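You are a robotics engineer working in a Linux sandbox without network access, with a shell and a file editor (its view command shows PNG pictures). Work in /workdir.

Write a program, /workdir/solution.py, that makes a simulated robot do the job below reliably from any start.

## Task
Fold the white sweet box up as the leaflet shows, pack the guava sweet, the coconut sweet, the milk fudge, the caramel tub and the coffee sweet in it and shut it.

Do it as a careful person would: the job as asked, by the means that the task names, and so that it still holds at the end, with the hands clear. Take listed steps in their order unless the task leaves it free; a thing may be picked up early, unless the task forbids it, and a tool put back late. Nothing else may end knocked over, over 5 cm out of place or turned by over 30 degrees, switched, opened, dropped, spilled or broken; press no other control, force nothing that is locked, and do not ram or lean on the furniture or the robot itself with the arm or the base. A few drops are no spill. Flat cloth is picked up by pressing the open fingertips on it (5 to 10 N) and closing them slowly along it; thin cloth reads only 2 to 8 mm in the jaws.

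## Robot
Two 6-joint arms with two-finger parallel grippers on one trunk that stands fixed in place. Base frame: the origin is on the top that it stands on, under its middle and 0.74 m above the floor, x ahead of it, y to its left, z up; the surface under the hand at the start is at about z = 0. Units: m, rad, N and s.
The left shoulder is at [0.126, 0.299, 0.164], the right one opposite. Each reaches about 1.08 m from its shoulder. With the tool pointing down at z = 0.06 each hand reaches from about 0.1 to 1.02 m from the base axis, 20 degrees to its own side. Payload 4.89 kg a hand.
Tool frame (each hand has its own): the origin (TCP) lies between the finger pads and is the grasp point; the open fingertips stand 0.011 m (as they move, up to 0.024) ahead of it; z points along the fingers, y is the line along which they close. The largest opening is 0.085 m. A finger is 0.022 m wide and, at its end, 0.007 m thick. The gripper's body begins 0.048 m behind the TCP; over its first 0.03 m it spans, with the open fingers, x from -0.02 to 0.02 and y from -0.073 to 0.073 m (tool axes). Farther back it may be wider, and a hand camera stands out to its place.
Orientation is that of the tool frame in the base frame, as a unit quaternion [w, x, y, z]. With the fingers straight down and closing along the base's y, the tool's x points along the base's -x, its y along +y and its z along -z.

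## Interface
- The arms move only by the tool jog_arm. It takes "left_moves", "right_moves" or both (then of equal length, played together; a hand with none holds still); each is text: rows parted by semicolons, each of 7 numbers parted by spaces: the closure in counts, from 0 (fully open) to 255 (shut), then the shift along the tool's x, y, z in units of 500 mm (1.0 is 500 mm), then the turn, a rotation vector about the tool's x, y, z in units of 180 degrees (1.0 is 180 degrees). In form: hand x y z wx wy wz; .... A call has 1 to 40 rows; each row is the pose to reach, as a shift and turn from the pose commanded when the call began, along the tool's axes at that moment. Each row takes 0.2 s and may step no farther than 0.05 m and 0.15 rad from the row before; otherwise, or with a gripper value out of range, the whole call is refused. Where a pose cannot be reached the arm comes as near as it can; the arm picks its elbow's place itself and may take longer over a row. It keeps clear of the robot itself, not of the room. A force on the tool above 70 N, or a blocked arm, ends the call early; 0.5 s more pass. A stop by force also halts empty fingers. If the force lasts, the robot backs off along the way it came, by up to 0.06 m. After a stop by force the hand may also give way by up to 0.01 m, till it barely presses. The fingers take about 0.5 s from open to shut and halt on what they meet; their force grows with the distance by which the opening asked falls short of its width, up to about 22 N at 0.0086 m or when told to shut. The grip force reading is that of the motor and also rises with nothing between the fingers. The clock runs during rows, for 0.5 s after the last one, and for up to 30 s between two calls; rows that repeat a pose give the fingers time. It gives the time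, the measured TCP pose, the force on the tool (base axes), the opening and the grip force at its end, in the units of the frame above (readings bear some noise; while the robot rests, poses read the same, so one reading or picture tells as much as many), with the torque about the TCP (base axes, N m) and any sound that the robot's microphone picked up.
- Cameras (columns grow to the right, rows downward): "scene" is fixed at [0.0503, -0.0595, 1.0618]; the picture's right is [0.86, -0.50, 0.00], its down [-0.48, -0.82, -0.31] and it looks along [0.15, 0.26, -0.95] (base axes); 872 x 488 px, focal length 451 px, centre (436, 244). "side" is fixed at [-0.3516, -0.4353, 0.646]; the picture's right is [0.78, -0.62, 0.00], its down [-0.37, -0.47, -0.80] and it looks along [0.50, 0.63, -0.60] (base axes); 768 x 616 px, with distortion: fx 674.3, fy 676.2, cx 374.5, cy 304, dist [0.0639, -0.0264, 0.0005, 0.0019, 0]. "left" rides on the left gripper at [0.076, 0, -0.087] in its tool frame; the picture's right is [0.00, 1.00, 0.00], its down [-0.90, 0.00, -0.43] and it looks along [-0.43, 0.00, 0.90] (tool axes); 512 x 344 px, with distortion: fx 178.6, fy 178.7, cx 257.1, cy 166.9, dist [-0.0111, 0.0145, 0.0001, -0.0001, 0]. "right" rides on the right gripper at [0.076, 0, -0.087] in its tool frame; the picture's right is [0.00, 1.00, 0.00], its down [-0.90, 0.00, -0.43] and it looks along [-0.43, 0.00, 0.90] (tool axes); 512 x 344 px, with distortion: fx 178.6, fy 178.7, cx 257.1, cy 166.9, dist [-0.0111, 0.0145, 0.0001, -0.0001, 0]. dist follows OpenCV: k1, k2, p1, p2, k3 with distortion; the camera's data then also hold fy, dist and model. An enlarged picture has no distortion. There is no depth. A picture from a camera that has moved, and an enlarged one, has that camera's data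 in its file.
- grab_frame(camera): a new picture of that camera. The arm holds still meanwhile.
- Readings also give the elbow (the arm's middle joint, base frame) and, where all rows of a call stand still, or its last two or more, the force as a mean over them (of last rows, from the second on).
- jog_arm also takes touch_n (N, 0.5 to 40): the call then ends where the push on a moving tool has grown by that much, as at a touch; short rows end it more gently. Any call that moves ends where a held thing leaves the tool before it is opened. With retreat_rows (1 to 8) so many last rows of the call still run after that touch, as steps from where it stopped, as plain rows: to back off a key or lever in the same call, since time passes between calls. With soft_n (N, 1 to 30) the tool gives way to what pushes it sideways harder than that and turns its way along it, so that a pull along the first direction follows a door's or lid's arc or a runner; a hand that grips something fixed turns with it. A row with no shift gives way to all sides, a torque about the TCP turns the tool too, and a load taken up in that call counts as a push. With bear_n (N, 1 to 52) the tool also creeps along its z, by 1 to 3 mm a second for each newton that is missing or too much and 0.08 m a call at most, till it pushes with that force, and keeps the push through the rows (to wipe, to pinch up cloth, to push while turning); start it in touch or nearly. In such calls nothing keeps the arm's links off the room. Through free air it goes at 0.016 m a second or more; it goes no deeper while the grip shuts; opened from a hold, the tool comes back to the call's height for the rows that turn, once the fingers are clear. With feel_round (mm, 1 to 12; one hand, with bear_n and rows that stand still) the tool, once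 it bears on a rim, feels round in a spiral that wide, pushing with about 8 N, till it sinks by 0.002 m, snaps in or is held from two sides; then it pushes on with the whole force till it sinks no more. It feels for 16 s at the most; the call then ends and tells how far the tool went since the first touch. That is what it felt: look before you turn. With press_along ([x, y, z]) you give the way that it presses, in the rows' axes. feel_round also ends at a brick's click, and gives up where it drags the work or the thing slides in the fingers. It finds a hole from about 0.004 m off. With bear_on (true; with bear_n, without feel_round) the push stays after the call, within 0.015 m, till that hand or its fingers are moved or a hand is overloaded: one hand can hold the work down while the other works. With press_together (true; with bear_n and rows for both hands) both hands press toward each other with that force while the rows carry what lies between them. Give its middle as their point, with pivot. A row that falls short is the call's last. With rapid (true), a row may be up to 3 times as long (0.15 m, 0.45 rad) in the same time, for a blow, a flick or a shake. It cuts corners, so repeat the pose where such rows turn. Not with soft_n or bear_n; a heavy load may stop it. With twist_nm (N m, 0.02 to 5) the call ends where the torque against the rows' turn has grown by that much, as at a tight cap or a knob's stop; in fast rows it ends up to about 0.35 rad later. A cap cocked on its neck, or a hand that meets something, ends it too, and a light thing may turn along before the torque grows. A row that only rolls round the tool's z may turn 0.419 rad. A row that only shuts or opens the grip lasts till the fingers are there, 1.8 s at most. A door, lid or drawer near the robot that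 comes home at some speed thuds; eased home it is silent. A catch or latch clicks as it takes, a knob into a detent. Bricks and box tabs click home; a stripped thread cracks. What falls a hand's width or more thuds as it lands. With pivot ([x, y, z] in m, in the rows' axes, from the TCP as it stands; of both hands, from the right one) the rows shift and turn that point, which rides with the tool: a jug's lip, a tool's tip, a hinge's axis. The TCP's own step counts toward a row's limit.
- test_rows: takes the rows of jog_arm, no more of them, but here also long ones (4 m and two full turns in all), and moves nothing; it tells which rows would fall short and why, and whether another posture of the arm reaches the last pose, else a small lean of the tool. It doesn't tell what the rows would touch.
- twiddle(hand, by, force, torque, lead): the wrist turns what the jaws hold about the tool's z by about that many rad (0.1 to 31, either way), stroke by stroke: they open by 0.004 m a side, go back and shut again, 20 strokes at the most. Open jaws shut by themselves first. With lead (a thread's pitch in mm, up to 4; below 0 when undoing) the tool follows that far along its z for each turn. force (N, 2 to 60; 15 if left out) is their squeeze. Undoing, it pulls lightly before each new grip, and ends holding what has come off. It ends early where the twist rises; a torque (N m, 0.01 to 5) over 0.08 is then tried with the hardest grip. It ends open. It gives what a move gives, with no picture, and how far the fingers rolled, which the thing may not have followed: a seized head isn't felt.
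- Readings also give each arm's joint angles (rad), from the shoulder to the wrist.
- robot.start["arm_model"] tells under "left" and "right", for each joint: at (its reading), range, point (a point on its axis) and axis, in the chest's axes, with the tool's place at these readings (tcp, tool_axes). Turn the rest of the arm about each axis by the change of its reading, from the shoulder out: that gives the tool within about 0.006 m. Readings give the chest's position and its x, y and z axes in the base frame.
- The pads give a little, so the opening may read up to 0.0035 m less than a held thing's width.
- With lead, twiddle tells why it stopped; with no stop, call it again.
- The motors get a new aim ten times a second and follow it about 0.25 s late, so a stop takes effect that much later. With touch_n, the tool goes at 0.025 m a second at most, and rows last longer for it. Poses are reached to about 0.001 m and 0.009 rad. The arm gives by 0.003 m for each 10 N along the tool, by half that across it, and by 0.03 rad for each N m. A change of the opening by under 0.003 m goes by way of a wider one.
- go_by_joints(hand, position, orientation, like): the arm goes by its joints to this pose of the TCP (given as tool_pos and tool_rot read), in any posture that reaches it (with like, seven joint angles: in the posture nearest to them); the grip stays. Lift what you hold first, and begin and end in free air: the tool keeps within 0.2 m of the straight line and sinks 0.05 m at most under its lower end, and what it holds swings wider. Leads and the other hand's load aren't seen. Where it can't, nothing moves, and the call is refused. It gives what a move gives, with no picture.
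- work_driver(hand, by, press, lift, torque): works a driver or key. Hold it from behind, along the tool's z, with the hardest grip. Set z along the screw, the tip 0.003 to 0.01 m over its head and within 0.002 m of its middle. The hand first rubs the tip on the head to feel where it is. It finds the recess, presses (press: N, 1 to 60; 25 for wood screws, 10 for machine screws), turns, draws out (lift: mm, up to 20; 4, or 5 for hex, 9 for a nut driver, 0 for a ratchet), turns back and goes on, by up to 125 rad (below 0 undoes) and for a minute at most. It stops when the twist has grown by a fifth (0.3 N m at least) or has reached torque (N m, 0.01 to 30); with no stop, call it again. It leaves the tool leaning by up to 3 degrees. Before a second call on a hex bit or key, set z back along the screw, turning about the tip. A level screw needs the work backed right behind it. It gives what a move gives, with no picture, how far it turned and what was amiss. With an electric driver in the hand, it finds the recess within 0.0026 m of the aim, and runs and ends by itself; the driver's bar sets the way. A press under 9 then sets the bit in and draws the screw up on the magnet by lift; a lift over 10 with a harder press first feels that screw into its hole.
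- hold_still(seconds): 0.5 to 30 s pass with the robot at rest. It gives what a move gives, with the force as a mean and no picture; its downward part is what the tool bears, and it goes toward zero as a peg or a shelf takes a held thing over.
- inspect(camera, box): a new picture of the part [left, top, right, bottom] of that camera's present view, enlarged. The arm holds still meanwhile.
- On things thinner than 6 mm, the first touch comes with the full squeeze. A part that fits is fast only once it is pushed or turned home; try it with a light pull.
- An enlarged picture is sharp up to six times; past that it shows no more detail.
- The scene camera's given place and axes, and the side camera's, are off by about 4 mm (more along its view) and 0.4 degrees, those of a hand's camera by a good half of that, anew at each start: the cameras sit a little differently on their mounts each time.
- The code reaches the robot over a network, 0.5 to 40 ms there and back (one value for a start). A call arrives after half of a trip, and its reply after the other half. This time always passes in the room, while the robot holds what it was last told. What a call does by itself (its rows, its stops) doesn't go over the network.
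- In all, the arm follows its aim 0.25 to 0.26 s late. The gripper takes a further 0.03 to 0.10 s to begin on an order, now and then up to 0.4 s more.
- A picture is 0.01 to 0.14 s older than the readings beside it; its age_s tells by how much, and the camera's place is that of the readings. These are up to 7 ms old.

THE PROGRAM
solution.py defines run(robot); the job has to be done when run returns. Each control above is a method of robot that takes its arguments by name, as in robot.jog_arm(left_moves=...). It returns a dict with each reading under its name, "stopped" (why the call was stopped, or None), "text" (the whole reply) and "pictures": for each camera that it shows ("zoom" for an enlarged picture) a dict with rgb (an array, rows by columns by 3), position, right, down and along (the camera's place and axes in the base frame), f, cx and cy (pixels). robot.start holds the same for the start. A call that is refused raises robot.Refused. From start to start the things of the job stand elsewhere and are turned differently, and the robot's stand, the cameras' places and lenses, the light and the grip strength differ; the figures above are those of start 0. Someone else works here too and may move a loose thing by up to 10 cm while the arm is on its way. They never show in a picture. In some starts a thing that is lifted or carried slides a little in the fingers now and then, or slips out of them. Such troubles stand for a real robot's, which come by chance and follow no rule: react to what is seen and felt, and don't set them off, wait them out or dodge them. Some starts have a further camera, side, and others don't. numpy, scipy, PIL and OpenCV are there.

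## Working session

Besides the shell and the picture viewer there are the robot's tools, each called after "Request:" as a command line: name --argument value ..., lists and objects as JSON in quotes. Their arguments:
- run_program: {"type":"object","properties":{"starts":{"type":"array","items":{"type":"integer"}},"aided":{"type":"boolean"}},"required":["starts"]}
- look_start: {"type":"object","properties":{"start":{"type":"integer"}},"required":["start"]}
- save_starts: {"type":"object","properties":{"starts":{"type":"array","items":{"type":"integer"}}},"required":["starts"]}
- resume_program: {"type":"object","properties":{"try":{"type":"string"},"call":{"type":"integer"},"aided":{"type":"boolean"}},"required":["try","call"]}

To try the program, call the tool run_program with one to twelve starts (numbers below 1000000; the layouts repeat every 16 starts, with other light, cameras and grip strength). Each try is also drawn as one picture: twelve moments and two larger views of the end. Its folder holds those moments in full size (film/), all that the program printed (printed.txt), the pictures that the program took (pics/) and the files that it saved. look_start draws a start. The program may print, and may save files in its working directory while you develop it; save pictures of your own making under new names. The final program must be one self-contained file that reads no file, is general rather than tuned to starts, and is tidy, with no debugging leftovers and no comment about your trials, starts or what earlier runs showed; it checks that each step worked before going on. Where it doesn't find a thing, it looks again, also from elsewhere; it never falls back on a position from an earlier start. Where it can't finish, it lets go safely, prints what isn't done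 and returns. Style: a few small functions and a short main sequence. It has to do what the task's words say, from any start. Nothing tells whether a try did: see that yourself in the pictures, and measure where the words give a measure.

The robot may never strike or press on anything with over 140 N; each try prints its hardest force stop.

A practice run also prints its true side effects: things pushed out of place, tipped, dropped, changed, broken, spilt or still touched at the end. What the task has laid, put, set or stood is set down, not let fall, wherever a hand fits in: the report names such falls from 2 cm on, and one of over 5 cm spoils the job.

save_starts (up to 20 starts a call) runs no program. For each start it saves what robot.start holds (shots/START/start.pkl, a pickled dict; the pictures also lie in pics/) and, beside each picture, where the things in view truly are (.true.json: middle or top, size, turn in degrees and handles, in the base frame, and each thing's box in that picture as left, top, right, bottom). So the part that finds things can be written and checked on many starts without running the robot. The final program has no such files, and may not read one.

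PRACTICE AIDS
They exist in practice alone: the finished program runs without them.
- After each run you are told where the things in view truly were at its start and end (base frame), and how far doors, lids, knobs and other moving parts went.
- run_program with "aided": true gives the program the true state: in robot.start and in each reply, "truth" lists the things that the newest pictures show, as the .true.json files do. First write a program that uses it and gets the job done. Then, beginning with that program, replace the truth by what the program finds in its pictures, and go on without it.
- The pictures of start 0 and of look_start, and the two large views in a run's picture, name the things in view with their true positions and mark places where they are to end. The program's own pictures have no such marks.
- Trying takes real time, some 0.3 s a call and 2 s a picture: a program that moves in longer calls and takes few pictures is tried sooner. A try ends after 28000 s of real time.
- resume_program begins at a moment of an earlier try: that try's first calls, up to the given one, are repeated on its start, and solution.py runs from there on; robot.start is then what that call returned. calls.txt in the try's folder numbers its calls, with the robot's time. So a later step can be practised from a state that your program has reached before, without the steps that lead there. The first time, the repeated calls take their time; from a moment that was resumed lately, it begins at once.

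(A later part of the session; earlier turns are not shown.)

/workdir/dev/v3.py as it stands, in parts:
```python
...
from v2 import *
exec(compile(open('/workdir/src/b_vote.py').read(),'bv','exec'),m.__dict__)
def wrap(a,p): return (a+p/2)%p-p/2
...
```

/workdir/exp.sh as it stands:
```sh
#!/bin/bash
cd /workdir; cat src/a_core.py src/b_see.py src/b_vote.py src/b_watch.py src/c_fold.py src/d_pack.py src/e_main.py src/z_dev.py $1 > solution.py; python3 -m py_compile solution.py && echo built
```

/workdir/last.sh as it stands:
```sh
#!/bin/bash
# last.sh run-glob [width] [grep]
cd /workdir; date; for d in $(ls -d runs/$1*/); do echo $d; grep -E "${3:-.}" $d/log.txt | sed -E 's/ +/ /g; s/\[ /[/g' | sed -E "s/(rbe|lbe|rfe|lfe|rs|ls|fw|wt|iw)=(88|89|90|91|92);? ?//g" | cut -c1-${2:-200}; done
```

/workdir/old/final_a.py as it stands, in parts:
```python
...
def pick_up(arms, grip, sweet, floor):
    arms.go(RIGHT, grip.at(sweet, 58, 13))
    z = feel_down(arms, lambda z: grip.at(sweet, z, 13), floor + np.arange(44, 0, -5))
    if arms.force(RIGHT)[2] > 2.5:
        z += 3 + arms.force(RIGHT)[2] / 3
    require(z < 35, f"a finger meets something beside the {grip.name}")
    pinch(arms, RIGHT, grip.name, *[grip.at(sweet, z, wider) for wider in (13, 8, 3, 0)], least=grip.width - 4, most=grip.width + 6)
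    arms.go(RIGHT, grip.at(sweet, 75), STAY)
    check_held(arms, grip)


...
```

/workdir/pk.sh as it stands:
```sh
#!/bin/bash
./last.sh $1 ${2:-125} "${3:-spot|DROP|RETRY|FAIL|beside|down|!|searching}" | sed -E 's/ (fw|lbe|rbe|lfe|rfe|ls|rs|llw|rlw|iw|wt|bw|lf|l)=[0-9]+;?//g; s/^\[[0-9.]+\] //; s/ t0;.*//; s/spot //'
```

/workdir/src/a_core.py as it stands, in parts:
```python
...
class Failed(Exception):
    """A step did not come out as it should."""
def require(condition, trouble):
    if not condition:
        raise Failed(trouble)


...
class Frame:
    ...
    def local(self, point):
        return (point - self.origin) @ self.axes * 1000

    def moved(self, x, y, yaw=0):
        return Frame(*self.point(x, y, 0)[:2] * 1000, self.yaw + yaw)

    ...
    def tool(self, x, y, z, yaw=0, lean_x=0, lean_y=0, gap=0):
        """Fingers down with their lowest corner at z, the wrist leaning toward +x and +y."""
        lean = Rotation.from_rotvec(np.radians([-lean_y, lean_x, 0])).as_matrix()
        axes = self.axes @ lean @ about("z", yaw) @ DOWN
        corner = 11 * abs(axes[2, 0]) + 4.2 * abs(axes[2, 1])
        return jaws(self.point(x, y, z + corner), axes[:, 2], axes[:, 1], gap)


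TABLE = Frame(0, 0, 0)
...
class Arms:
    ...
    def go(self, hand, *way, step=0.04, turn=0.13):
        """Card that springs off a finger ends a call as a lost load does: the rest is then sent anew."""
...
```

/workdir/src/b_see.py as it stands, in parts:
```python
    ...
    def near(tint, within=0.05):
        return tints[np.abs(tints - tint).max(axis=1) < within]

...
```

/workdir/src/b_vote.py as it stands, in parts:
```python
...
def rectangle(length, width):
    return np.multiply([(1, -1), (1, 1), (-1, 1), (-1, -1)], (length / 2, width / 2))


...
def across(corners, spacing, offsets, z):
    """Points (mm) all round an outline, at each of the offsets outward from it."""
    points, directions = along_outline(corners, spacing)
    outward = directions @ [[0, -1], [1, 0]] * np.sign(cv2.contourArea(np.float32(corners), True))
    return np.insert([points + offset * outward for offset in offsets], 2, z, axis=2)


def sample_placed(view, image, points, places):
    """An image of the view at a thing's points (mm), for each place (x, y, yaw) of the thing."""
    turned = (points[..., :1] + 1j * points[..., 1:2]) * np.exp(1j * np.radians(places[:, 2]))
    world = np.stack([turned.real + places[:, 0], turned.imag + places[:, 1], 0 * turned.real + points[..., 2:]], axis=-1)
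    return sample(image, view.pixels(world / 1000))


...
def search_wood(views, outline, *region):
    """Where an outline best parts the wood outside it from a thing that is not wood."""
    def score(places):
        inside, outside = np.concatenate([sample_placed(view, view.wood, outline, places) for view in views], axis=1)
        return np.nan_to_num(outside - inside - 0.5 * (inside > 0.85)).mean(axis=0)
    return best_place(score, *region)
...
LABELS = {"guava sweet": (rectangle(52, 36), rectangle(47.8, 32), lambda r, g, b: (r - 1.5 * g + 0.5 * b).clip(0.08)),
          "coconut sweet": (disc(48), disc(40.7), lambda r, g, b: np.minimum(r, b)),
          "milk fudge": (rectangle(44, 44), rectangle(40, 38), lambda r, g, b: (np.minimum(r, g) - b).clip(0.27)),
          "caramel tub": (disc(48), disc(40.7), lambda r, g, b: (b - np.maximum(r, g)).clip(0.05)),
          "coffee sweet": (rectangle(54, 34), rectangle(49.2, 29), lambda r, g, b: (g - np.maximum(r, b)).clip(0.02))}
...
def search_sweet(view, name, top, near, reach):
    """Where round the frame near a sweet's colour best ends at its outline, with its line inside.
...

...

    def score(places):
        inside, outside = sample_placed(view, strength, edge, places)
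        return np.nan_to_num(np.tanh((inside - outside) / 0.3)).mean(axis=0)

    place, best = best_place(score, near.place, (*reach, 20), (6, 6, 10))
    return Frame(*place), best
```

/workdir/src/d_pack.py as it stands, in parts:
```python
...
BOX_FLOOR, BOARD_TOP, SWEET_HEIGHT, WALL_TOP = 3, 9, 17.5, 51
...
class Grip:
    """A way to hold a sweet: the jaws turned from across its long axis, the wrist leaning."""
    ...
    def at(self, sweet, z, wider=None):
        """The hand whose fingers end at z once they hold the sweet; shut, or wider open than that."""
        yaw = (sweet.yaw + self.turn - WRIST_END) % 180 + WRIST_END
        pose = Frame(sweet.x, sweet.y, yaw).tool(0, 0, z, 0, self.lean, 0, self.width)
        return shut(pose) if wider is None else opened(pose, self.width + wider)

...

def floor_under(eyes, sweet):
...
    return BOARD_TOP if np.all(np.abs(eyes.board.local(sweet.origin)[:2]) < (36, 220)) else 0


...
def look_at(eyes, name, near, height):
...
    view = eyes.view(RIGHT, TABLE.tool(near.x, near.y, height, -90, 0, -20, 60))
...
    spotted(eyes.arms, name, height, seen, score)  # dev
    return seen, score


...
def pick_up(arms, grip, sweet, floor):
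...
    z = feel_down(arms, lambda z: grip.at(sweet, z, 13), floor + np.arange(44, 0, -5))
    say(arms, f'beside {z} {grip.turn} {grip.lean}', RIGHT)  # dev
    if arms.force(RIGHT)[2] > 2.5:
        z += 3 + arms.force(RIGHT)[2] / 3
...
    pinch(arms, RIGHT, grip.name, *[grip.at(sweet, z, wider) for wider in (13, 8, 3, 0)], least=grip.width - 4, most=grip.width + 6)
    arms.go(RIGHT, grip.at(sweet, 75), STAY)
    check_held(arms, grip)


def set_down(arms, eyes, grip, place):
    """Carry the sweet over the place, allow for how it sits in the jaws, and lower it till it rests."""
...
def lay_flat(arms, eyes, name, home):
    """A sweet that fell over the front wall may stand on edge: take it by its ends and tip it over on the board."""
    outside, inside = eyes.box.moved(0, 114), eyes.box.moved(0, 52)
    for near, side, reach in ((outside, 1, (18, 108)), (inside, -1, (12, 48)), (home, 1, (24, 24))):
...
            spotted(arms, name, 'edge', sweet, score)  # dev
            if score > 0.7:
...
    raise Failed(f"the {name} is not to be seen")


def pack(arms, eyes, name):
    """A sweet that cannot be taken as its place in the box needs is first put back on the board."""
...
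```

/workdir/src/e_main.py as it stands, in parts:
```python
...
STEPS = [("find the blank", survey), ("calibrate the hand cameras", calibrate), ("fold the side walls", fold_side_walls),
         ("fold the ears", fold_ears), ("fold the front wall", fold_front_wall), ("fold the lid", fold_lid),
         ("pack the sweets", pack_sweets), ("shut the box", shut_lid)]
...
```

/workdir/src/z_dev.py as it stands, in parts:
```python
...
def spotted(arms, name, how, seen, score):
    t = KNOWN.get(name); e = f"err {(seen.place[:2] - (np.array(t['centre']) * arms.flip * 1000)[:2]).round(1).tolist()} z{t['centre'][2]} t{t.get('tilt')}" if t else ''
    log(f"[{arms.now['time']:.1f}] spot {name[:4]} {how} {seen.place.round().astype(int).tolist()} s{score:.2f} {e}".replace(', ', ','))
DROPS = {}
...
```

```bash
cd /workdir; python3 - <<'EOF'
p='/workdir/src/b_vote.py'; s=open(p).read()
old=s[s.index('def search_standing'):s.index('    def score(places):\n        inside, outside = sample_placed(view, strength, edge, places)\n        return np.nan_to_num(np.tanh((inside')]
new='''def search_standing(view, name, length, near, reach):
    """Where round the frame near a sweet stands on an edge of that length. Gives a frame and a score up to 1."""
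    strength, edge = LABELS[name][2](view.red, view.green, view.blue), across(rectangle(length, 22), 6, (-6, 5), 30)

'''
open(p,'w').write(s.replace(old,new))
p='/workdir/src/d_pack.py'; s=open(p).read()
old=s[s.index('def floor_under'):s.index('    return BOARD_TOP if')]
new='''def floor_under(eyes, sweet):
    beyond_wall = np.max(np.abs(eyes.box.local(sweet.origin)[:2]) - (91.5, 82))
    if beyond_wall < 10:
        return BOX_FLOOR if beyond_wall < -10 else WALL_TOP
'''
s=s.replace(old,new)
old=s[s.index('''    """The sweet's frame and score, seen from over'''):s.index("    spotted(eyes.arms, name, height, seen, score)")]
new='''    """The sweet's frame and score, seen from over the frame near; it may lie on another sweet or on the walls."""
    view = eyes.view(RIGHT, TABLE.tool(near.x, near.y, height, -90, 0, -20, 60))
    floors = (BOX_FLOOR, BOARD_TOP, BOX_FLOOR + SWEET_HEIGHT, BOARD_TOP + SWEET_HEIGHT, WALL_TOP)
    found = [search_sweet(view, name, floor + SWEET_HEIGHT, near, (108, 108)) for floor in floors]
    seen, score = max(found, key=lambda one: one[1])
'''
s=s.replace(old,new)
s=s.replace("    arms.go(RIGHT, grip.at(sweet, 58, 13))\n","    arms.go(RIGHT, grip.at(sweet, max(58, floor + 44), 13))\n")
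s=s.replace('require(z < 35, f"a finger','require(z < floor + 30, f"a finger')
old=s[s.index("        sweet, score = search_standing("):s.index('    raise Failed(f"the {name} is not to be seen")\n\n\ndef pack')]
new='''        view = eyes.view(RIGHT, near.tool(0, 0, 110, 0, 20, 0, 85))
        for turn in (90, 0):
            grip = Grip(name, turn, 20 * side)
            sweet, score = search_standing(view, name, grip.width, near, reach)
            spotted(arms, name, 'edge', sweet, score)  # dev
            if score > 0.7:
                pick_up(arms, grip, sweet.moved(0, 4 * side, 90 - turn), floor_under(eyes, near))
                return set_down(arms, eyes, Grip(name, turn, -20 * side), home.moved(0, 0, 90 - turn))
'''
s=s.replace(old,new)
open(p,'w').write(s)
EOF
cat > /tmp/x7.py <<'EOF'

DROPS.update(guav=[(159,'still')], coco=[(178,'still'),(145,'still')], cara=[(146,'still')], coff=[(150,'still'),(174,'still')]); STEPS.pop()
EOF
./exp.sh /tmp/x7.py
```

```text
built
```

Request:
resume_program --try "061_start7" --call 185 --aided true

```text
start 7: the program ran to its end; ended at 1120 s after 676 calls; force stops 0; side effects: coffee sweet was dropped, not set down; coffee sweet was let fall 7 cm into its place; picture: runs/073_start7/film.png
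truly, at the start (base frame, m): white sweet box middle [0.014, 0.187, 0.002], turned -178.0 degrees; guava sweet middle [0.262, 0.352, 0.018], turned -89.0 degrees; white sweet box inside top [0.014, 0.185, 0.003], turned -178.0 degrees; coconut sweet middle [0.258, 0.262, 0.018], turned -93.0 degrees; milk fudge middle [0.254, 0.172, 0.018], turned -99.0 degrees; caramel tub middle [0.249, 0.083, 0.018], turned -93.0 degrees; coffee sweet middle [0.245, -0.007, 0.018], turned -90.0 degrees; sweet box leaflet middle [0.471, 0.202, 0.133], turned -79.0 degrees; yellow face cloth middle [0.306, 0.663, 0.02], its own corners [[0.208, 0.677, 0.003], [0.285, 0.605, 0.003], [0.479, 0.682, 0.003], [0.275, 0.773, 0.005]], 34% lying open; sweets board middle [0.254, 0.172, 0.005], turned -93.0 degrees; white sweet box left back ear middle [0.134, 0.083, 0.002], turned to 0.0 degrees (shut 90.0, open 0.0); white sweet box left lid wing middle [0.128, -0.024, 0.002], turned to 0.0 degrees (shut 90.0, open 0.0); red sock middle [0.295, -0.303, 0.008], its own corners (two of the hem, then the upper outer ends) [[0.153, -0.271, 0.012], [0.289, -0.369, 0.008], [0.446, -0.291, 0.011], [0.418, -0.242, 0.016]], the middle of its top edge [0.266, -0.299, 0.006], 100% lying open; red sock middle [0.294, -0.299, 0.002], its own corners (two of the hem, then the upper outer ends) [[0.152, -0.267, 0.004], [0.289, -0.366, 0.002], [0.447, -0.288, 0.003], [0.417, -0.236, 0.006]], the middle of its top edge [0.266, -0.295, 0.001], 100% lying open; white sweet box left front ear middle [0.125, 0.301, 0.002], turned to -0.0 degrees (shut 90.0, open 0.0)
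truly, at the end (base frame, m): white sweet box middle [0.084, 0.208, 0.002], turned 93.0 degrees; guava sweet middle [0.111, 0.241, 0.012], turned -88.0 degrees; white sweet box inside top [0.083, 0.208, 0.003], turned 93.0 degrees; coconut sweet middle [0.049, 0.257, 0.012], turned -121.0 degrees; milk fudge middle [0.052, 0.208, 0.012], turned -88.0 degrees; caramel tub middle [0.054, 0.155, 0.012], turned -90.0 degrees; coffee sweet middle [0.144, 0.175, 0.012], turned 93.0 degrees; white sweet box lid flap middle [-0.163, 0.196, 0.147], turned to 55.3 degrees (shut 90.0, open 0.0); white sweet box lid middle [-0.102, 0.199, 0.079], turned to 1.2 degrees (shut 90.0, open 0.0); white sweet box right lid wing middle [-0.097, 0.282, 0.096], turned to 102.0 degrees (shut 90.0, open 0.0); white sweet box left lid wing middle [-0.089, 0.116, 0.096], turned to 101.2 degrees (shut 90.0, open 0.0); white sweet box left side middle [0.089, 0.117, 0.026], turned to 90.1 degrees (shut 90.0, open 0.0); sweets board middle [0.253, 0.173, 0.005], turned -93.0 degrees; red sock middle [0.295, -0.303, 0.008], its own corners (two of the hem, then the upper outer ends) [[0.153, -0.271, 0.012], [0.289, -0.369, 0.008], [0.446, -0.291, 0.011], [0.418, -0.242, 0.016]], the middle of its top edge [0.266, -0.299, 0.006], 100% lying open; red sock middle [0.294, -0.299, 0.002], its own corners (two of the hem, then the upper outer ends) [[0.152, -0.267, 0.004], [0.289, -0.366, 0.002], [0.447, -0.288, 0.003], [0.417, -0.236, 0.006]], the middle of its top edge [0.266, -0.295, 0.001], 100% lying open; white sweet box wall top middle [0.165, 0.212, 0.051], turned to 89.2 degrees (shut 90.0, open 0.0)
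truly, parts that move: white sweet box left back ear turns from 90 (shut) to 0 (open) degrees: 0 at the start, 0 to 91.1 on the way, 91 at the end; white sweet box left lid wing turns from 90 (shut) to 0 (open) degrees: 0 at the start, 0 to 101.2 on the way, 101.2 at the end; white sweet box left front ear turns from 90 (shut) to 0 (open) degrees: -0 at the start, -0 to -0 on the way, -0 at the end; white sweet box wall top turns from 90 (shut) to 0 (open) degrees: 89.9 at the start, 89.2 to 90.1 on the way, 89.2 at the end; white sweet box inner wall turns from 90 (shut) to 0 (open) degrees: 89.3 at the start, 89.3 to 90.6 on the way, 90 at the end; white sweet box front wall turns from 90 (shut) to 0 (open) degrees: 89.4 at the start, 89.4 to 89.6 on the way, 89.4 at the end; white sweet box left side turns from 90 (shut) to 0 (open) degrees: 90.1 at the start, 90.1 to 90.1 on the way, 90.1 at the end; white sweet box right side turns from 90 (shut) to 0 (open) degrees: 90.2 at the start, 89.2 to 90.2 on the way, 89.2 at the end
Trying again: the guava sweet has slipped out.
Trying again: the coconut sweet has slipped out.
Trying again: the coconut sweet has slipped out.
Trying again: a finger meets something beside the coconut sweet.
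Trying again: the caramel tub has slipped out.
Trying again: the coffee sweet has slipped out.
Trying again: the coffee sweet is not to be seen.
Trying again: the coffee sweet is not to be seen.
Trying again: the coffee sweet is not to be seen.
Trying again: the coffee sweet is not to be seen.
Trying again: the coffee sweet is not to be seen.
Trying again: the coffee sweet is not to be seen.
Trying again: the coffee sweet is not to be seen.
Trying again: the coffee sweet is not to be seen.
Trying again: the coffee sweet is not to be seen.
Trying again: the coffee sweet is not to be seen.
Trying again: the coffee sweet is not to be seen.
Trying again: the coffee sweet is not to be seen.
Trying again: the coffee sweet is not to be seen.
Stopped: the coffee sweet does not get into the box. Not done: pack the sweets.
```

```bash
cd /workdir; ./pk.sh $(ls runs | tail -1) 100 "spot .* (58|edge|laid)|DROP|RETRY|FAIL|beside [0-9]+ [1-9]|!" | sed -E 's/ \|\| BOX.*//; s/ sweet| fudge| tub//; s/ BOX.*//' | head -60
```

```text
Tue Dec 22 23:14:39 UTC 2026
runs/073_start7/
guav 58 [261,354,-88] s1.77 err [-0.7,1.7] z0.018 t0
DROPPED guava (159, 'still') ([0.159, 0.271, 0.061], -90.0, 1)
RETRY the guava has slipped out
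guav 58 [157,272,-90] s1.65 err [-1.7,0.7] z0.061 t1
guav laid [105,230,-90] s1.87 err [-1.5,1.6] z0.012 t0
coco 58 [257,263,-90] s1.84 err [-1.3,1.3] z0.018 t0
DROPPED coconut (178, 'still') ([0.212, 0.258, 0.015], -89.0, 163)
RETRY the coconut has slipped out
coco 58 [210,262,-90] s1.15 err [-1.7,4.0] z0.015 t163
beside 4 90 -15 r: p=[204,262,26] F=[0.1,0.6,-0.6] w=61.5
coco 58 [257,266,-90] s1.06 err [-3.3,2.7] z0.018 t180
DROPPED coconut (145, 'still') ([0.145, 0.248, 0.026], -90.0, 82)
RETRY the coconut has slipped out
coco edge [194,137,-93] s0.53 err [49.0,-110.7] z0.026 t82
coco edge [193,136,-91] s0.53 err [48.4,-112.1] z0.026 t82
coco edge [142,250,-89] s0.99 err [-3.0,1.6] z0.026 t82
beside 37 90 -20 r: p=[131,251,64] F=[-0.4,0.0,6.7] w=62.0
RETRY a finger meets something beside the coconut
coco edge [197,228,-92] s0.50 err [52.1,-28.1] z0.026 t82
coco edge [197,228,-92] s0.50 err [52.1,-28.1] z0.026 t82
coco edge [142,257,-89] s0.98 err [-3.2,0.5] z0.026 t82
beside 12 90 -20 r: p=[130,256,42] F=[0.2,-2.7,13.0] w=61.9
coco 58 [280,266,-90] s1.08 err [-0.7,2.3] z0.018 t180
coco laid [48,255,-90] s1.01 err [-0.9,-1.7] z0.012 t180
milk 58 [253,173,-98] s1.68 err [-0.3,0.0] z0.018 t0
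milk laid [51,209,-87] s1.71 err [-1.5,0.6] z0.012 t0
cara 58 [248,84,-90] s1.72 err [-1.0,0.7] z0.018 t0
DROPPED caramel (146, 'still') ([0.143, 0.12, 0.059], -92.0, 0)
RETRY the caramel has slipped out
cara 58 [142,121,-90] s1.75 err [-1.0,1.3] z0.059 t0
cara laid [53,155,-90] s1.71 err [-1.1,0.2] z0.012 t0
coff 58 [244,-6,-90] s1.73 err [-1.0,1.3] z0.018 t0
DROPPED coffee (150, 'still') ([0.144, 0.175, 0.012], 93.0, 180)
RETRY the coffee has slipped out
coff edge [209,155,-91] s0.00 err [65.1,-20.4] z0.012 t180
coff edge [215,107,-107] s0.00 err [71.1,-68.4] z0.012 t180
coff edge [142,181,-87] s0.48 err [-2.2,5.8] z0.012 t180
coff edge [141,188,-86] s0.40 err [-2.9,12.5] z0.012 t180
coff edge [266,6,-73] s0.00 err [121.9,-168.7] z0.012 t180
coff edge [218,22,-86] s0.00 err [73.9,-152.7] z0.012 t180
RETRY the coffee is not to be seen
coff edge [179,191,-77] s0.00 err [35.4,15.9] z0.012 t180
coff edge [203,239,-97] s0.00 err [59.4,63.9] z0.012 t180
coff edge [141,181,-87] s0.48 err [-2.6,5.5] z0.012 t180
coff edge [141,188,-86] s0.41 err [-2.6,12.9] z0.012 t180
coff edge [260,-26,-73] s0.00 err [115.9,-200.7] z0.012 t180
coff edge [220,-24,-113] s0.00 err [75.9,-198.7] z0.012 t180
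RETRY the coffee is not to be seen
coff edge [181,139,-84] s0.00 err [37.3,-36.1] z0.012 t180
coff edge [191,131,-97] s0.00 err [47.3,-44.1] z0.012 t180
coff edge [142,180,-86] s0.46 err [-2.0,5.4] z0.012 t180
coff edge [141,187,-86] s0.38 err [-2.7,12.1] z0.012 t180
coff edge [264,18,-66] s0.00 err [119.9,-156.7] z0.012 t180
coff edge [262,4,-96] s0.00 err [117.9,-170.7] z0.012 t180
RETRY the coffee is not to be seen
coff edge [207,165,-94] s0.00 err [63.4,-10.5] z0.012 t180
coff edge [187,123,-101] s0.00 err [43.4,-52.5] z0.012 t180
coff edge [142,180,-86] s0.47 err [-1.9,4.5] z0.012 t180
```

```bash
cd /workdir && ls && ls src old && cat final.sh exp.sh && wc -l src/* old/final_a.py
```

```text
__pycache__
dev
exp.sh
final.sh
last.sh
old
pics
pk.sh
runs
shots
solution.py
src
start0
old:
d_main0.py
d_pack_061.py
final_a.py
src_aided

src:
a_core.py
b_see.py
b_vote.py
b_watch.py
c_fold.py
d_pack.py
e_main.py
z_dev.py
#!/bin/bash
cd /workdir; cat src/a_core.py src/b_see.py src/b_vote.py src/b_watch.py src/c_fold.py src/d_pack.py src/e_main.py | grep -v '# dev$' > solution.py; python3 -m py_compile solution.py && wc -l solution.py
#!/bin/bash
cd /workdir; cat src/a_core.py src/b_see.py src/b_vote.py src/b_watch.py src/c_fold.py src/d_pack.py src/e_main.py src/z_dev.py $1 > solution.py; python3 -m py_compile solution.py && echo built
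   203 src/a_core.py
   161 src/b_see.py
    89 src/b_vote.py
    57 src/b_watch.py
   393 src/c_fold.py
   187 src/d_pack.py
   263 src/e_main.py
    83 src/z_dev.py
  1259 old/final_a.py
  2695 total
```

```bash
cd /workdir && ./pk.sh 073 160 "spot coff|coff" | tail -60
```

```text
coff edge [226,-18,-93] s0.00 err [81.9,-192.7] z0.012 t180
coff edge [256,-26,-120] s0.00 err [111.9,-200.7] z0.012 t180
RETRY the coffee sweet is not to be seen
coff far [138,176,-87] s0.46 err [-6.0,1.3] z0.012 t180
coff far [135,177,-88] s0.66 err [-8.7,2.0] z0.012 t180
coff 100 [145,178,-83] s0.76 err [0.6,2.6] z0.012 t180
coff far [143,175,-88] s0.72 err [-1.2,-0.0] z0.012 t180
coff 100 [143,178,-87] s0.76 err [-1.2,2.7] z0.012 t180
coff far [131,176,-85] s0.34 err [-12.7,0.7] z0.012 t180
coff far [138,178,-85] s0.55 err [-6.0,2.7] z0.012 t180
coff edge [193,147,-84] s0.00 err [49.3,-28.3] z0.012 t180
coff edge [177,187,-64] s0.00 err [33.3,11.7] z0.012 t180
coff edge [141,180,-86] s0.48 err [-2.6,5.4] z0.012 t180
coff edge [141,190,-85] s0.41 err [-3.3,14.7] z0.012 t180
coff edge [222,-26,-106] s0.00 err [77.9,-200.7] z0.012 t180
coff edge [246,-34,-76] s0.00 err [101.9,-208.7] z0.012 t180
RETRY the coffee sweet is not to be seen
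coff far [138,176,-87] s0.47 err [-6.0,0.7] z0.012 t180
coff far [135,176,-88] s0.69 err [-9.3,1.2] z0.012 t180
coff 100 [143,178,-85] s0.83 err [-0.6,3.2] z0.012 t180
coff far [144,177,-85] s0.73 err [0.1,2.0] z0.012 t180
coff 100 [142,176,-87] s0.71 err [-1.9,1.3] z0.012 t180
coff far [132,176,-85] s0.33 err [-12.0,1.3] z0.012 t180
coff far [139,174,-87] s0.55 err [-5.3,-1.3] z0.012 t180
coff edge [185,135,-107] s0.00 err [41.4,-40.4] z0.012 t180
coff edge [185,299,-87] s0.00 err [41.4,123.6] z0.012 t180
coff edge [142,180,-87] s0.47 err [-1.9,5.3] z0.012 t180
coff edge [141,187,-86] s0.39 err [-2.6,12.0] z0.012 t180
coff edge [226,-33,-95] s0.00 err [81.9,-208.0] z0.012 t180
coff edge [240,18,-80] s0.00 err [95.9,-156.7] z0.012 t180
RETRY the coffee sweet is not to be seen
coff far [138,176,-85] s0.47 err [-6.0,1.3] z0.012 t180
coff far [139,177,-88] s0.68 err [-5.3,2.2] z0.012 t180
coff 100 [141,178,-85] s0.79 err [-2.6,2.8] z0.012 t180
coff far [144,176,-87] s0.71 err [0.2,0.9] z0.012 t180
coff 100 [143,179,-87] s0.73 err [-1.1,3.5] z0.012 t180
coff far [132,177,-85] s0.33 err [-12.0,2.0] z0.012 t180
coff far [139,176,-87] s0.55 err [-5.3,0.7] z0.012 t180
coff edge [205,210,-74] s0.00 err [61.4,35.2] z0.012 t180
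coff edge [193,268,-74] s0.00 err [49.4,93.2] z0.012 t180
coff edge [141,181,-87] s0.47 err [-2.5,5.5] z0.012 t180
coff edge [141,189,-87] s0.40 err [-3.2,14.2] z0.012 t180
coff edge [220,-24,-103] s0.00 err [75.9,-198.7] z0.012 t180
coff edge [220,-17,-107] s0.00 err [75.9,-192.0] z0.012 t180
RETRY the coffee sweet is not to be seen
coff far [138,176,-85] s0.47 err [-6.0,1.3] z0.012 t180
coff far [135,175,-87] s0.70 err [-8.6,0.0] z0.012 t180
coff 100 [143,176,-90] s0.72 err [-1.3,1.3] z0.012 t180
coff far [143,177,-85] s0.74 err [-1.2,1.9] z0.012 t180
coff 100 [143,178,-87] s0.73 err [-1.2,3.2] z0.012 t180
coff far [134,176,-95] s0.35 err [-10.0,0.7] z0.012 t180
coff far [139,175,-87] s0.56 err [-5.3,0.0] z0.012 t180
coff edge [205,211,-74] s0.00 err [61.4,35.7] z0.012 t180
coff edge [197,239,-87] s0.00 err [53.4,63.7] z0.012 t180
coff edge [141,181,-87] s0.46 err [-2.5,6.0] z0.012 t180
coff edge [141,190,-87] s0.38 err [-2.5,14.6] z0.012 t180
coff edge [252,-14,-106] s0.00 err [107.9,-188.7] z0.012 t180
coff edge [266,-2,-80] s0.00 err [121.9,-176.7] z0.012 t180
RETRY the coffee sweet is not to be seen
FAILED the coffee sweet does not get into the box
```

```bash
cd /workdir && cat src/d_pack.py src/b_vote.py
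```

```text
# ---------------------------------------------------------------- the sweets

# name: (place in the box, lean of the wrist that clears the walls and the other arm)
SWEETS = {"guava sweet": ((-30, 27), 20), "coconut sweet": ((-52, -31), 20), "milk fudge": ((0, -31), 10),
          "caramel tub": ((52, -31), 0), "coffee sweet": ((30, 27), 20)}
OVER_BOX = TABLE.tool(190, 200, 150, -90, 20)
BOX_FLOOR, BOARD_TOP, SWEET_HEIGHT, WALL_TOP = 3, 9, 17.5, 51
RECOGNISED = 0.85       # the least score of a sweet seen from near
WRIST_END = -108        # the least yaw to which the right wrist turns there


class Grip:
    """A way to hold a sweet: the jaws turned from across its long axis, the wrist leaning."""

    def __init__(self, name, turn, lean):
        self.name, self.turn, self.lean = name, turn, lean
        self.width = np.ptp(LABELS[name][0] @ (-sin(turn), cos(turn)))

    def at(self, sweet, z, wider=None):
        """The hand whose fingers end at z once they hold the sweet; shut, or wider open than that."""
        yaw = (sweet.yaw + self.turn - WRIST_END) % 180 + WRIST_END
        pose = Frame(sweet.x, sweet.y, yaw).tool(0, 0, z, 0, self.lean, 0, self.width)
        return shut(pose) if wider is None else opened(pose, self.width + wider)

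    def meets(self, sweet, z, points):
        """How many of the points (m) the open fingers would meet on their way down to z."""
        position, axes, _ = self.at(sweet, z)
        x, y, ahead = ((points - position) @ axes * 1000).T
        behind = tip_reach(self.width) * 1000 - ahead
        return np.sum((behind > 0) & (np.abs(x) < 13 + 0.15 * behind) & (np.abs(y) < self.width / 2 + 14 + 0.45 * behind))


def floor_under(eyes, sweet):
    beyond_wall = np.max(np.abs(eyes.box.local(sweet.origin)[:2]) - (91.5, 82))
    if beyond_wall < 10:
        return BOX_FLOOR if beyond_wall < -10 else WALL_TOP
    return BOARD_TOP if np.all(np.abs(eyes.board.local(sweet.origin)[:2]) < (36, 220)) else 0


def obstacles(eyes, name):
    """Points on the box's walls, the board's edge and the sweets that are packed before this one."""
    box, packed = eyes.box, list(SWEETS)[:list(SWEETS).index(name)]
    things = [(box, rectangle(183, 162), (-4, 4), WALL_TOP), (eyes.board, rectangle(72, 440), (0,), BOARD_TOP)]
    things += [(box.moved(*SWEETS[other][0]), LABELS[other][0], (0,), BOX_FLOOR + SWEET_HEIGHT) for other in packed]
    return np.array([frame.point(*point) for frame, outline, offsets, top in things
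                     for point in across(outline, 3, offsets, top).reshape(-1, 3)])


def grips_for(eyes, name, sweet):
    """All grips: first those that meet least, and of these the one that packing needs."""
    turns = range(0, 180, 90 if len(LABELS[name][0]) == 4 else 30)
    leans = dict.fromkeys((SWEETS[name][1], 20, 0, -15) if sweet.y < 400 else (20,))
    points, z = obstacles(eyes, name), floor_under(eyes, sweet) + 4
    return sorted((Grip(name, turn, lean) for turn in turns for lean in leans), key=lambda grip: grip.meets(sweet, z, points))


def look_at(eyes, name, near, height):
    """The sweet's frame and score, seen from over the frame near; it may lie on another sweet or on the walls."""
    view = eyes.view(RIGHT, TABLE.tool(near.x, near.y, height, -90, 0, -20, 60))
    floors = (BOX_FLOOR, BOARD_TOP, BOX_FLOOR + SWEET_HEIGHT, BOARD_TOP + SWEET_HEIGHT, WALL_TOP)
    found = [search_sweet(view, name, floor + SWEET_HEIGHT, near, (108, 108)) for floor in floors]
    seen, score = max(found, key=lambda one: one[1])
    spotted(eyes.arms, name, height, seen, score)  # dev
    return seen, score


def close_in(eyes, name, sweet):
    """Come down over a sweet, and follow it if it has moved. Gives its frame, or None if it is lost."""
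    height = 100
    for _ in range(8):
        seen, score = look_at(eyes, name, sweet, height)
        there = score > RECOGNISED and seen.distance(sweet) < 10
        if there and height < 100:
            return seen
        if score > RECOGNISED:
            sweet = seen
        elif height == 100:
            return None
        height = 58 if there else 100
    return None


def find_sweet(eyes, name):
    """Look along the board from several places and round the box, and close in on what is seen."""
    board, box = eyes.board, eyes.box
    searches = [(board.moved(0, y, -90).tool(0, 0, 200, 0, 20, 0, 85), board, (126, 288)) for y in (-50, 50, -170)]
    searches[1:1] = [(box.moved(0, y).tool(0, 0, 130, 0, 20, 0, 85), box.moved(0, y), (72, 144)) for y in (120, 10)]
    for pose, middle, reach in searches:
        top = floor_under(eyes, middle) + SWEET_HEIGHT
        sweet, score = search_sweet(eyes.view(RIGHT, pose), name, top, middle, reach)
        spotted(eyes.arms, name, 'far', sweet, score)  # dev
        sweet = close_in(eyes, name, sweet) if score > 0.65 else None
        if sweet:
            return sweet
    return None


def feel_down(arms, at, heights):
    """Lower the right hand through the heights till it touches something. Gives the last height."""
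    for z in heights:
        arms.go(RIGHT, at(z), STAY, step=0.02)
        if arms.force(RIGHT)[2] > 2.5:
            break
    return z


def check_held(arms, grip):
    require(arms.gap(RIGHT) > grip.width - 4, f"the {grip.name} has slipped out")


def pick_up(arms, grip, sweet, floor):
    arms.go(RIGHT, grip.at(sweet, max(58, floor + 44), 13))
    z = feel_down(arms, lambda z: grip.at(sweet, z, 13), floor + np.arange(44, 0, -5))
    say(arms, f'beside {z} {grip.turn} {grip.lean}', RIGHT)  # dev
    if arms.force(RIGHT)[2] > 2.5:
        z += 3 + arms.force(RIGHT)[2] / 3
    require(z < floor + 30, f"a finger meets something beside the {grip.name}")
    pinch(arms, RIGHT, grip.name, *[grip.at(sweet, z, wider) for wider in (13, 8, 3, 0)], least=grip.width - 4, most=grip.width + 6)
    arms.go(RIGHT, grip.at(sweet, 75), STAY)
    check_held(arms, grip)


def set_down(arms, eyes, grip, place):
    """Carry the sweet over the place, allow for how it sits in the jaws, and lower it till it rests."""
    dropped(arms, grip, place)  # dev
    view = eyes.view(RIGHT, grip.at(place, 75))
    check_held(arms, grip)
    held, score = search_sweet(view, grip.name, 71 + SWEET_HEIGHT, place, (12, 12))
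    spotted(arms, grip.name, 'held', held, score)  # dev
    aim = place.moved(-place.local(held.origin)[0], 0) if score > RECOGNISED and not grip.turn else place
    arms.go(RIGHT, grip.at(aim, 60))
    z = feel_down(arms, lambda z: grip.at(aim, z), floor_under(eyes, place) + np.array([30, 24, 18, 13, 9, 6, 3.5]))
    say(arms, f'down {z}', RIGHT)  # dev
    check_held(arms, grip)
    arms.go(RIGHT, grip.at(aim, z + 1, 7), STAY, STAY, grip.at(aim, 60, 7))


def lies_in(eyes, grip, slot):
    view = eyes.view(RIGHT, grip.at(slot, 65, 7))
    sweet, score = search_sweet(view, grip.name, BOX_FLOOR + SWEET_HEIGHT, slot, (15, 15))
    spotted(eyes.arms, grip.name, 'laid', sweet, score)  # dev
    return score > RECOGNISED and sweet.distance(slot) < 9


def lay_flat(arms, eyes, name, home):
    """A sweet that fell over the front wall may stand on edge: take it by its ends and tip it over on the board."""
    outside, inside = eyes.box.moved(0, 114), eyes.box.moved(0, 52)
    for near, side, reach in ((outside, 1, (18, 108)), (inside, -1, (12, 48)), (home, 1, (24, 24))):
        view = eyes.view(RIGHT, near.tool(0, 0, 110, 0, 20, 0, 85))
        for turn in (90, 0):
            grip = Grip(name, turn, 20 * side)
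            sweet, score = search_standing(view, name, grip.width, near, reach)
            spotted(arms, name, 'edge', sweet, score)  # dev
            if score > 0.7:
                pick_up(arms, grip, sweet.moved(0, 4 * side, 90 - turn), floor_under(eyes, near))
                return set_down(arms, eyes, Grip(name, turn, -20 * side), home.moved(0, 0, 90 - turn))
    raise Failed(f"the {name} is not to be seen")


def pack(arms, eyes, name):
    """A sweet that cannot be taken as its place in the box needs is first put back on the board."""
    place, lean = SWEETS[name]
    home, misses = None, 0
    for _ in range(14):
        slot = eyes.find_box(RIGHT, OVER_BOX).moved(*place)
        sweet = find_sweet(eyes, name)
        require(sweet or home, f"the {name} is not to be seen")
        home = home or eyes.board.moved(0, np.clip(eyes.board.local(sweet.origin)[1], -190, 190), -90)
        try:
            if not sweet:
                lay_flat(arms, eyes, name, home)
                continue
            grips = grips_for(eyes, name, sweet)
            grip, misses = grips[misses // 2 % len(grips)], misses + 1
            direct = (grip.turn, grip.lean) == (0, lean)
            pick_up(arms, grip, sweet, floor_under(eyes, sweet))
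            misses = 0
            set_down(arms, eyes, grip, slot if direct else home)
            if direct and lies_in(eyes, grip, slot):
                return
        except Failed as trouble:
            print(f"Trying again: {trouble}.")
            log('RETRY', trouble)  # dev
            arms.withdraw(RIGHT)
    raise Failed(f"the {name} does not get into the box")


# ---------------------------------------------------------------- searching

def rectangle(length, width):
    return np.multiply([(1, -1), (1, 1), (-1, 1), (-1, -1)], (length / 2, width / 2))


def disc(width):
    return np.array([(cos(a), sin(a)) for a in range(0, 360, 12)]) * width / 2


def across(corners, spacing, offsets, z):
    """Points (mm) all round an outline, at each of the offsets outward from it."""
    points, directions = along_outline(corners, spacing)
    outward = directions @ [[0, -1], [1, 0]] * np.sign(cv2.contourArea(np.float32(corners), True))
    return np.insert([points + offset * outward for offset in offsets], 2, z, axis=2)


def sample_placed(view, image, points, places):
    """An image of the view at a thing's points (mm), for each place (x, y, yaw) of the thing."""
    turned = (points[..., :1] + 1j * points[..., 1:2]) * np.exp(1j * np.radians(places[:, 2]))
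    world = np.stack([turned.real + places[:, 0], turned.imag + places[:, 1], 0 * turned.real + points[..., 2:]], axis=-1)
    return sample(image, view.pixels(world / 1000))


def best_place(score, middle, reach, step):
    """Search a grid of places round middle, then finer ones round its best. Gives a place and its score."""
    best, reach, step = np.array([middle], float), np.array(reach, float), np.array(step, float)
    for keep in (30, 4, 1):
        grid = np.meshgrid(*[np.arange(-count, count + 1) * size for count, size in zip(np.round(reach / step), step)])
        places = np.unique((best[:, None] + np.stack(grid, axis=-1).reshape(-1, 3)).reshape(-1, 3).round(3), axis=0)
        scores = np.concatenate([score(part) for part in np.array_split(places, 1 + len(places) // 250)])
        best, reach, step = places[np.argsort(-scores)[:keep]], np.minimum(reach, step * 2 / 3), step / 3
    return best[0], scores.max()


def search_wood(views, outline, *region):
    """Where an outline best parts the wood outside it from a thing that is not wood."""
    def score(places):
        inside, outside = np.concatenate([sample_placed(view, view.wood, outline, places) for view in views], axis=1)
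        return np.nan_to_num(outside - inside - 0.5 * (inside > 0.85)).mean(axis=0)
    return best_place(score, *region)


def box_outline(angles):
    flat = [across(corners, 25, (-9, 9), 0) for _, _, corners in PANELS.values()]
    return np.concatenate([fold_up([0, 0, 0, *angles], [index], points) * 1000 for index, points in enumerate(flat)], axis=1)


# name: (outline, printed line, strength of its colour from the log colours)
LABELS = {"guava sweet": (rectangle(52, 36), rectangle(47.8, 32), lambda r, g, b: (r - 1.5 * g + 0.5 * b).clip(0.08)),
          "coconut sweet": (disc(48), disc(40.7), lambda r, g, b: np.minimum(r, b)),
          "milk fudge": (rectangle(44, 44), rectangle(40, 38), lambda r, g, b: (np.minimum(r, g) - b).clip(0.27)),
          "caramel tub": (disc(48), disc(40.7), lambda r, g, b: (b - np.maximum(r, g)).clip(0.05)),
          "coffee sweet": (rectangle(54, 34), rectangle(49.2, 29), lambda r, g, b: (g - np.maximum(r, b)).clip(0.02))}
DARK_PRINT = ("coconut sweet", "milk fudge")


def search_sweet(view, name, top, near, reach):
    """Where round the frame near a sweet's colour best ends at its outline, with its line inside.

    Gives a frame whose x is the long axis, turned toward -y if it has a choice, and a score up to 2.
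    """
    outline, line, colour = LABELS[name]
    strength, light = colour(view.red, view.green, view.blue), view.green * (1 if name in DARK_PRINT else -1)
    edge, line = across(outline, 10, (-6, -2, 2, 4), top - 8), across(line, 5, (-1.6, 0, 1.6), top)

    def score(places):
        deep, inside, outside, clear = sample_placed(view, strength, edge, places)
        before, on, beyond = sample_placed(view, light, line, places)
        contrasts = (deep - clear) / 0.1, (inside - outside) / 0.4, (np.minimum(before, beyond) - on).clip(0) / 0.06
        return np.dot((0.6, 0.4, 1), [np.nan_to_num(np.tanh(contrast)).mean(axis=0) for contrast in contrasts])

    turn = 0 if len(outline) > 4 else 45 if np.ptp(np.ptp(outline, axis=0)) == 0 else 90
    (x, y, yaw), best = best_place(score, (*near.place[:2], -90), (*reach, turn), (6, 6, 15) if turn else (3, 3, 1))
    return Frame(x, y, yaw), best


def search_standing(view, name, length, near, reach):
    """Where round the frame near a sweet stands on an edge of that length. Gives a frame and a score up to 1."""
    strength, edge = LABELS[name][2](view.red, view.green, view.blue), across(rectangle(length, 22), 6, (-6, 5), 30)

    def score(places):
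        inside, outside = sample_placed(view, strength, edge, places)
        return np.nan_to_num(np.tanh((inside - outside) / 0.3)).mean(axis=0)

    place, best = best_place(score, near.place, (*reach, 20), (6, 6, 10))
    return Frame(*place), best
```

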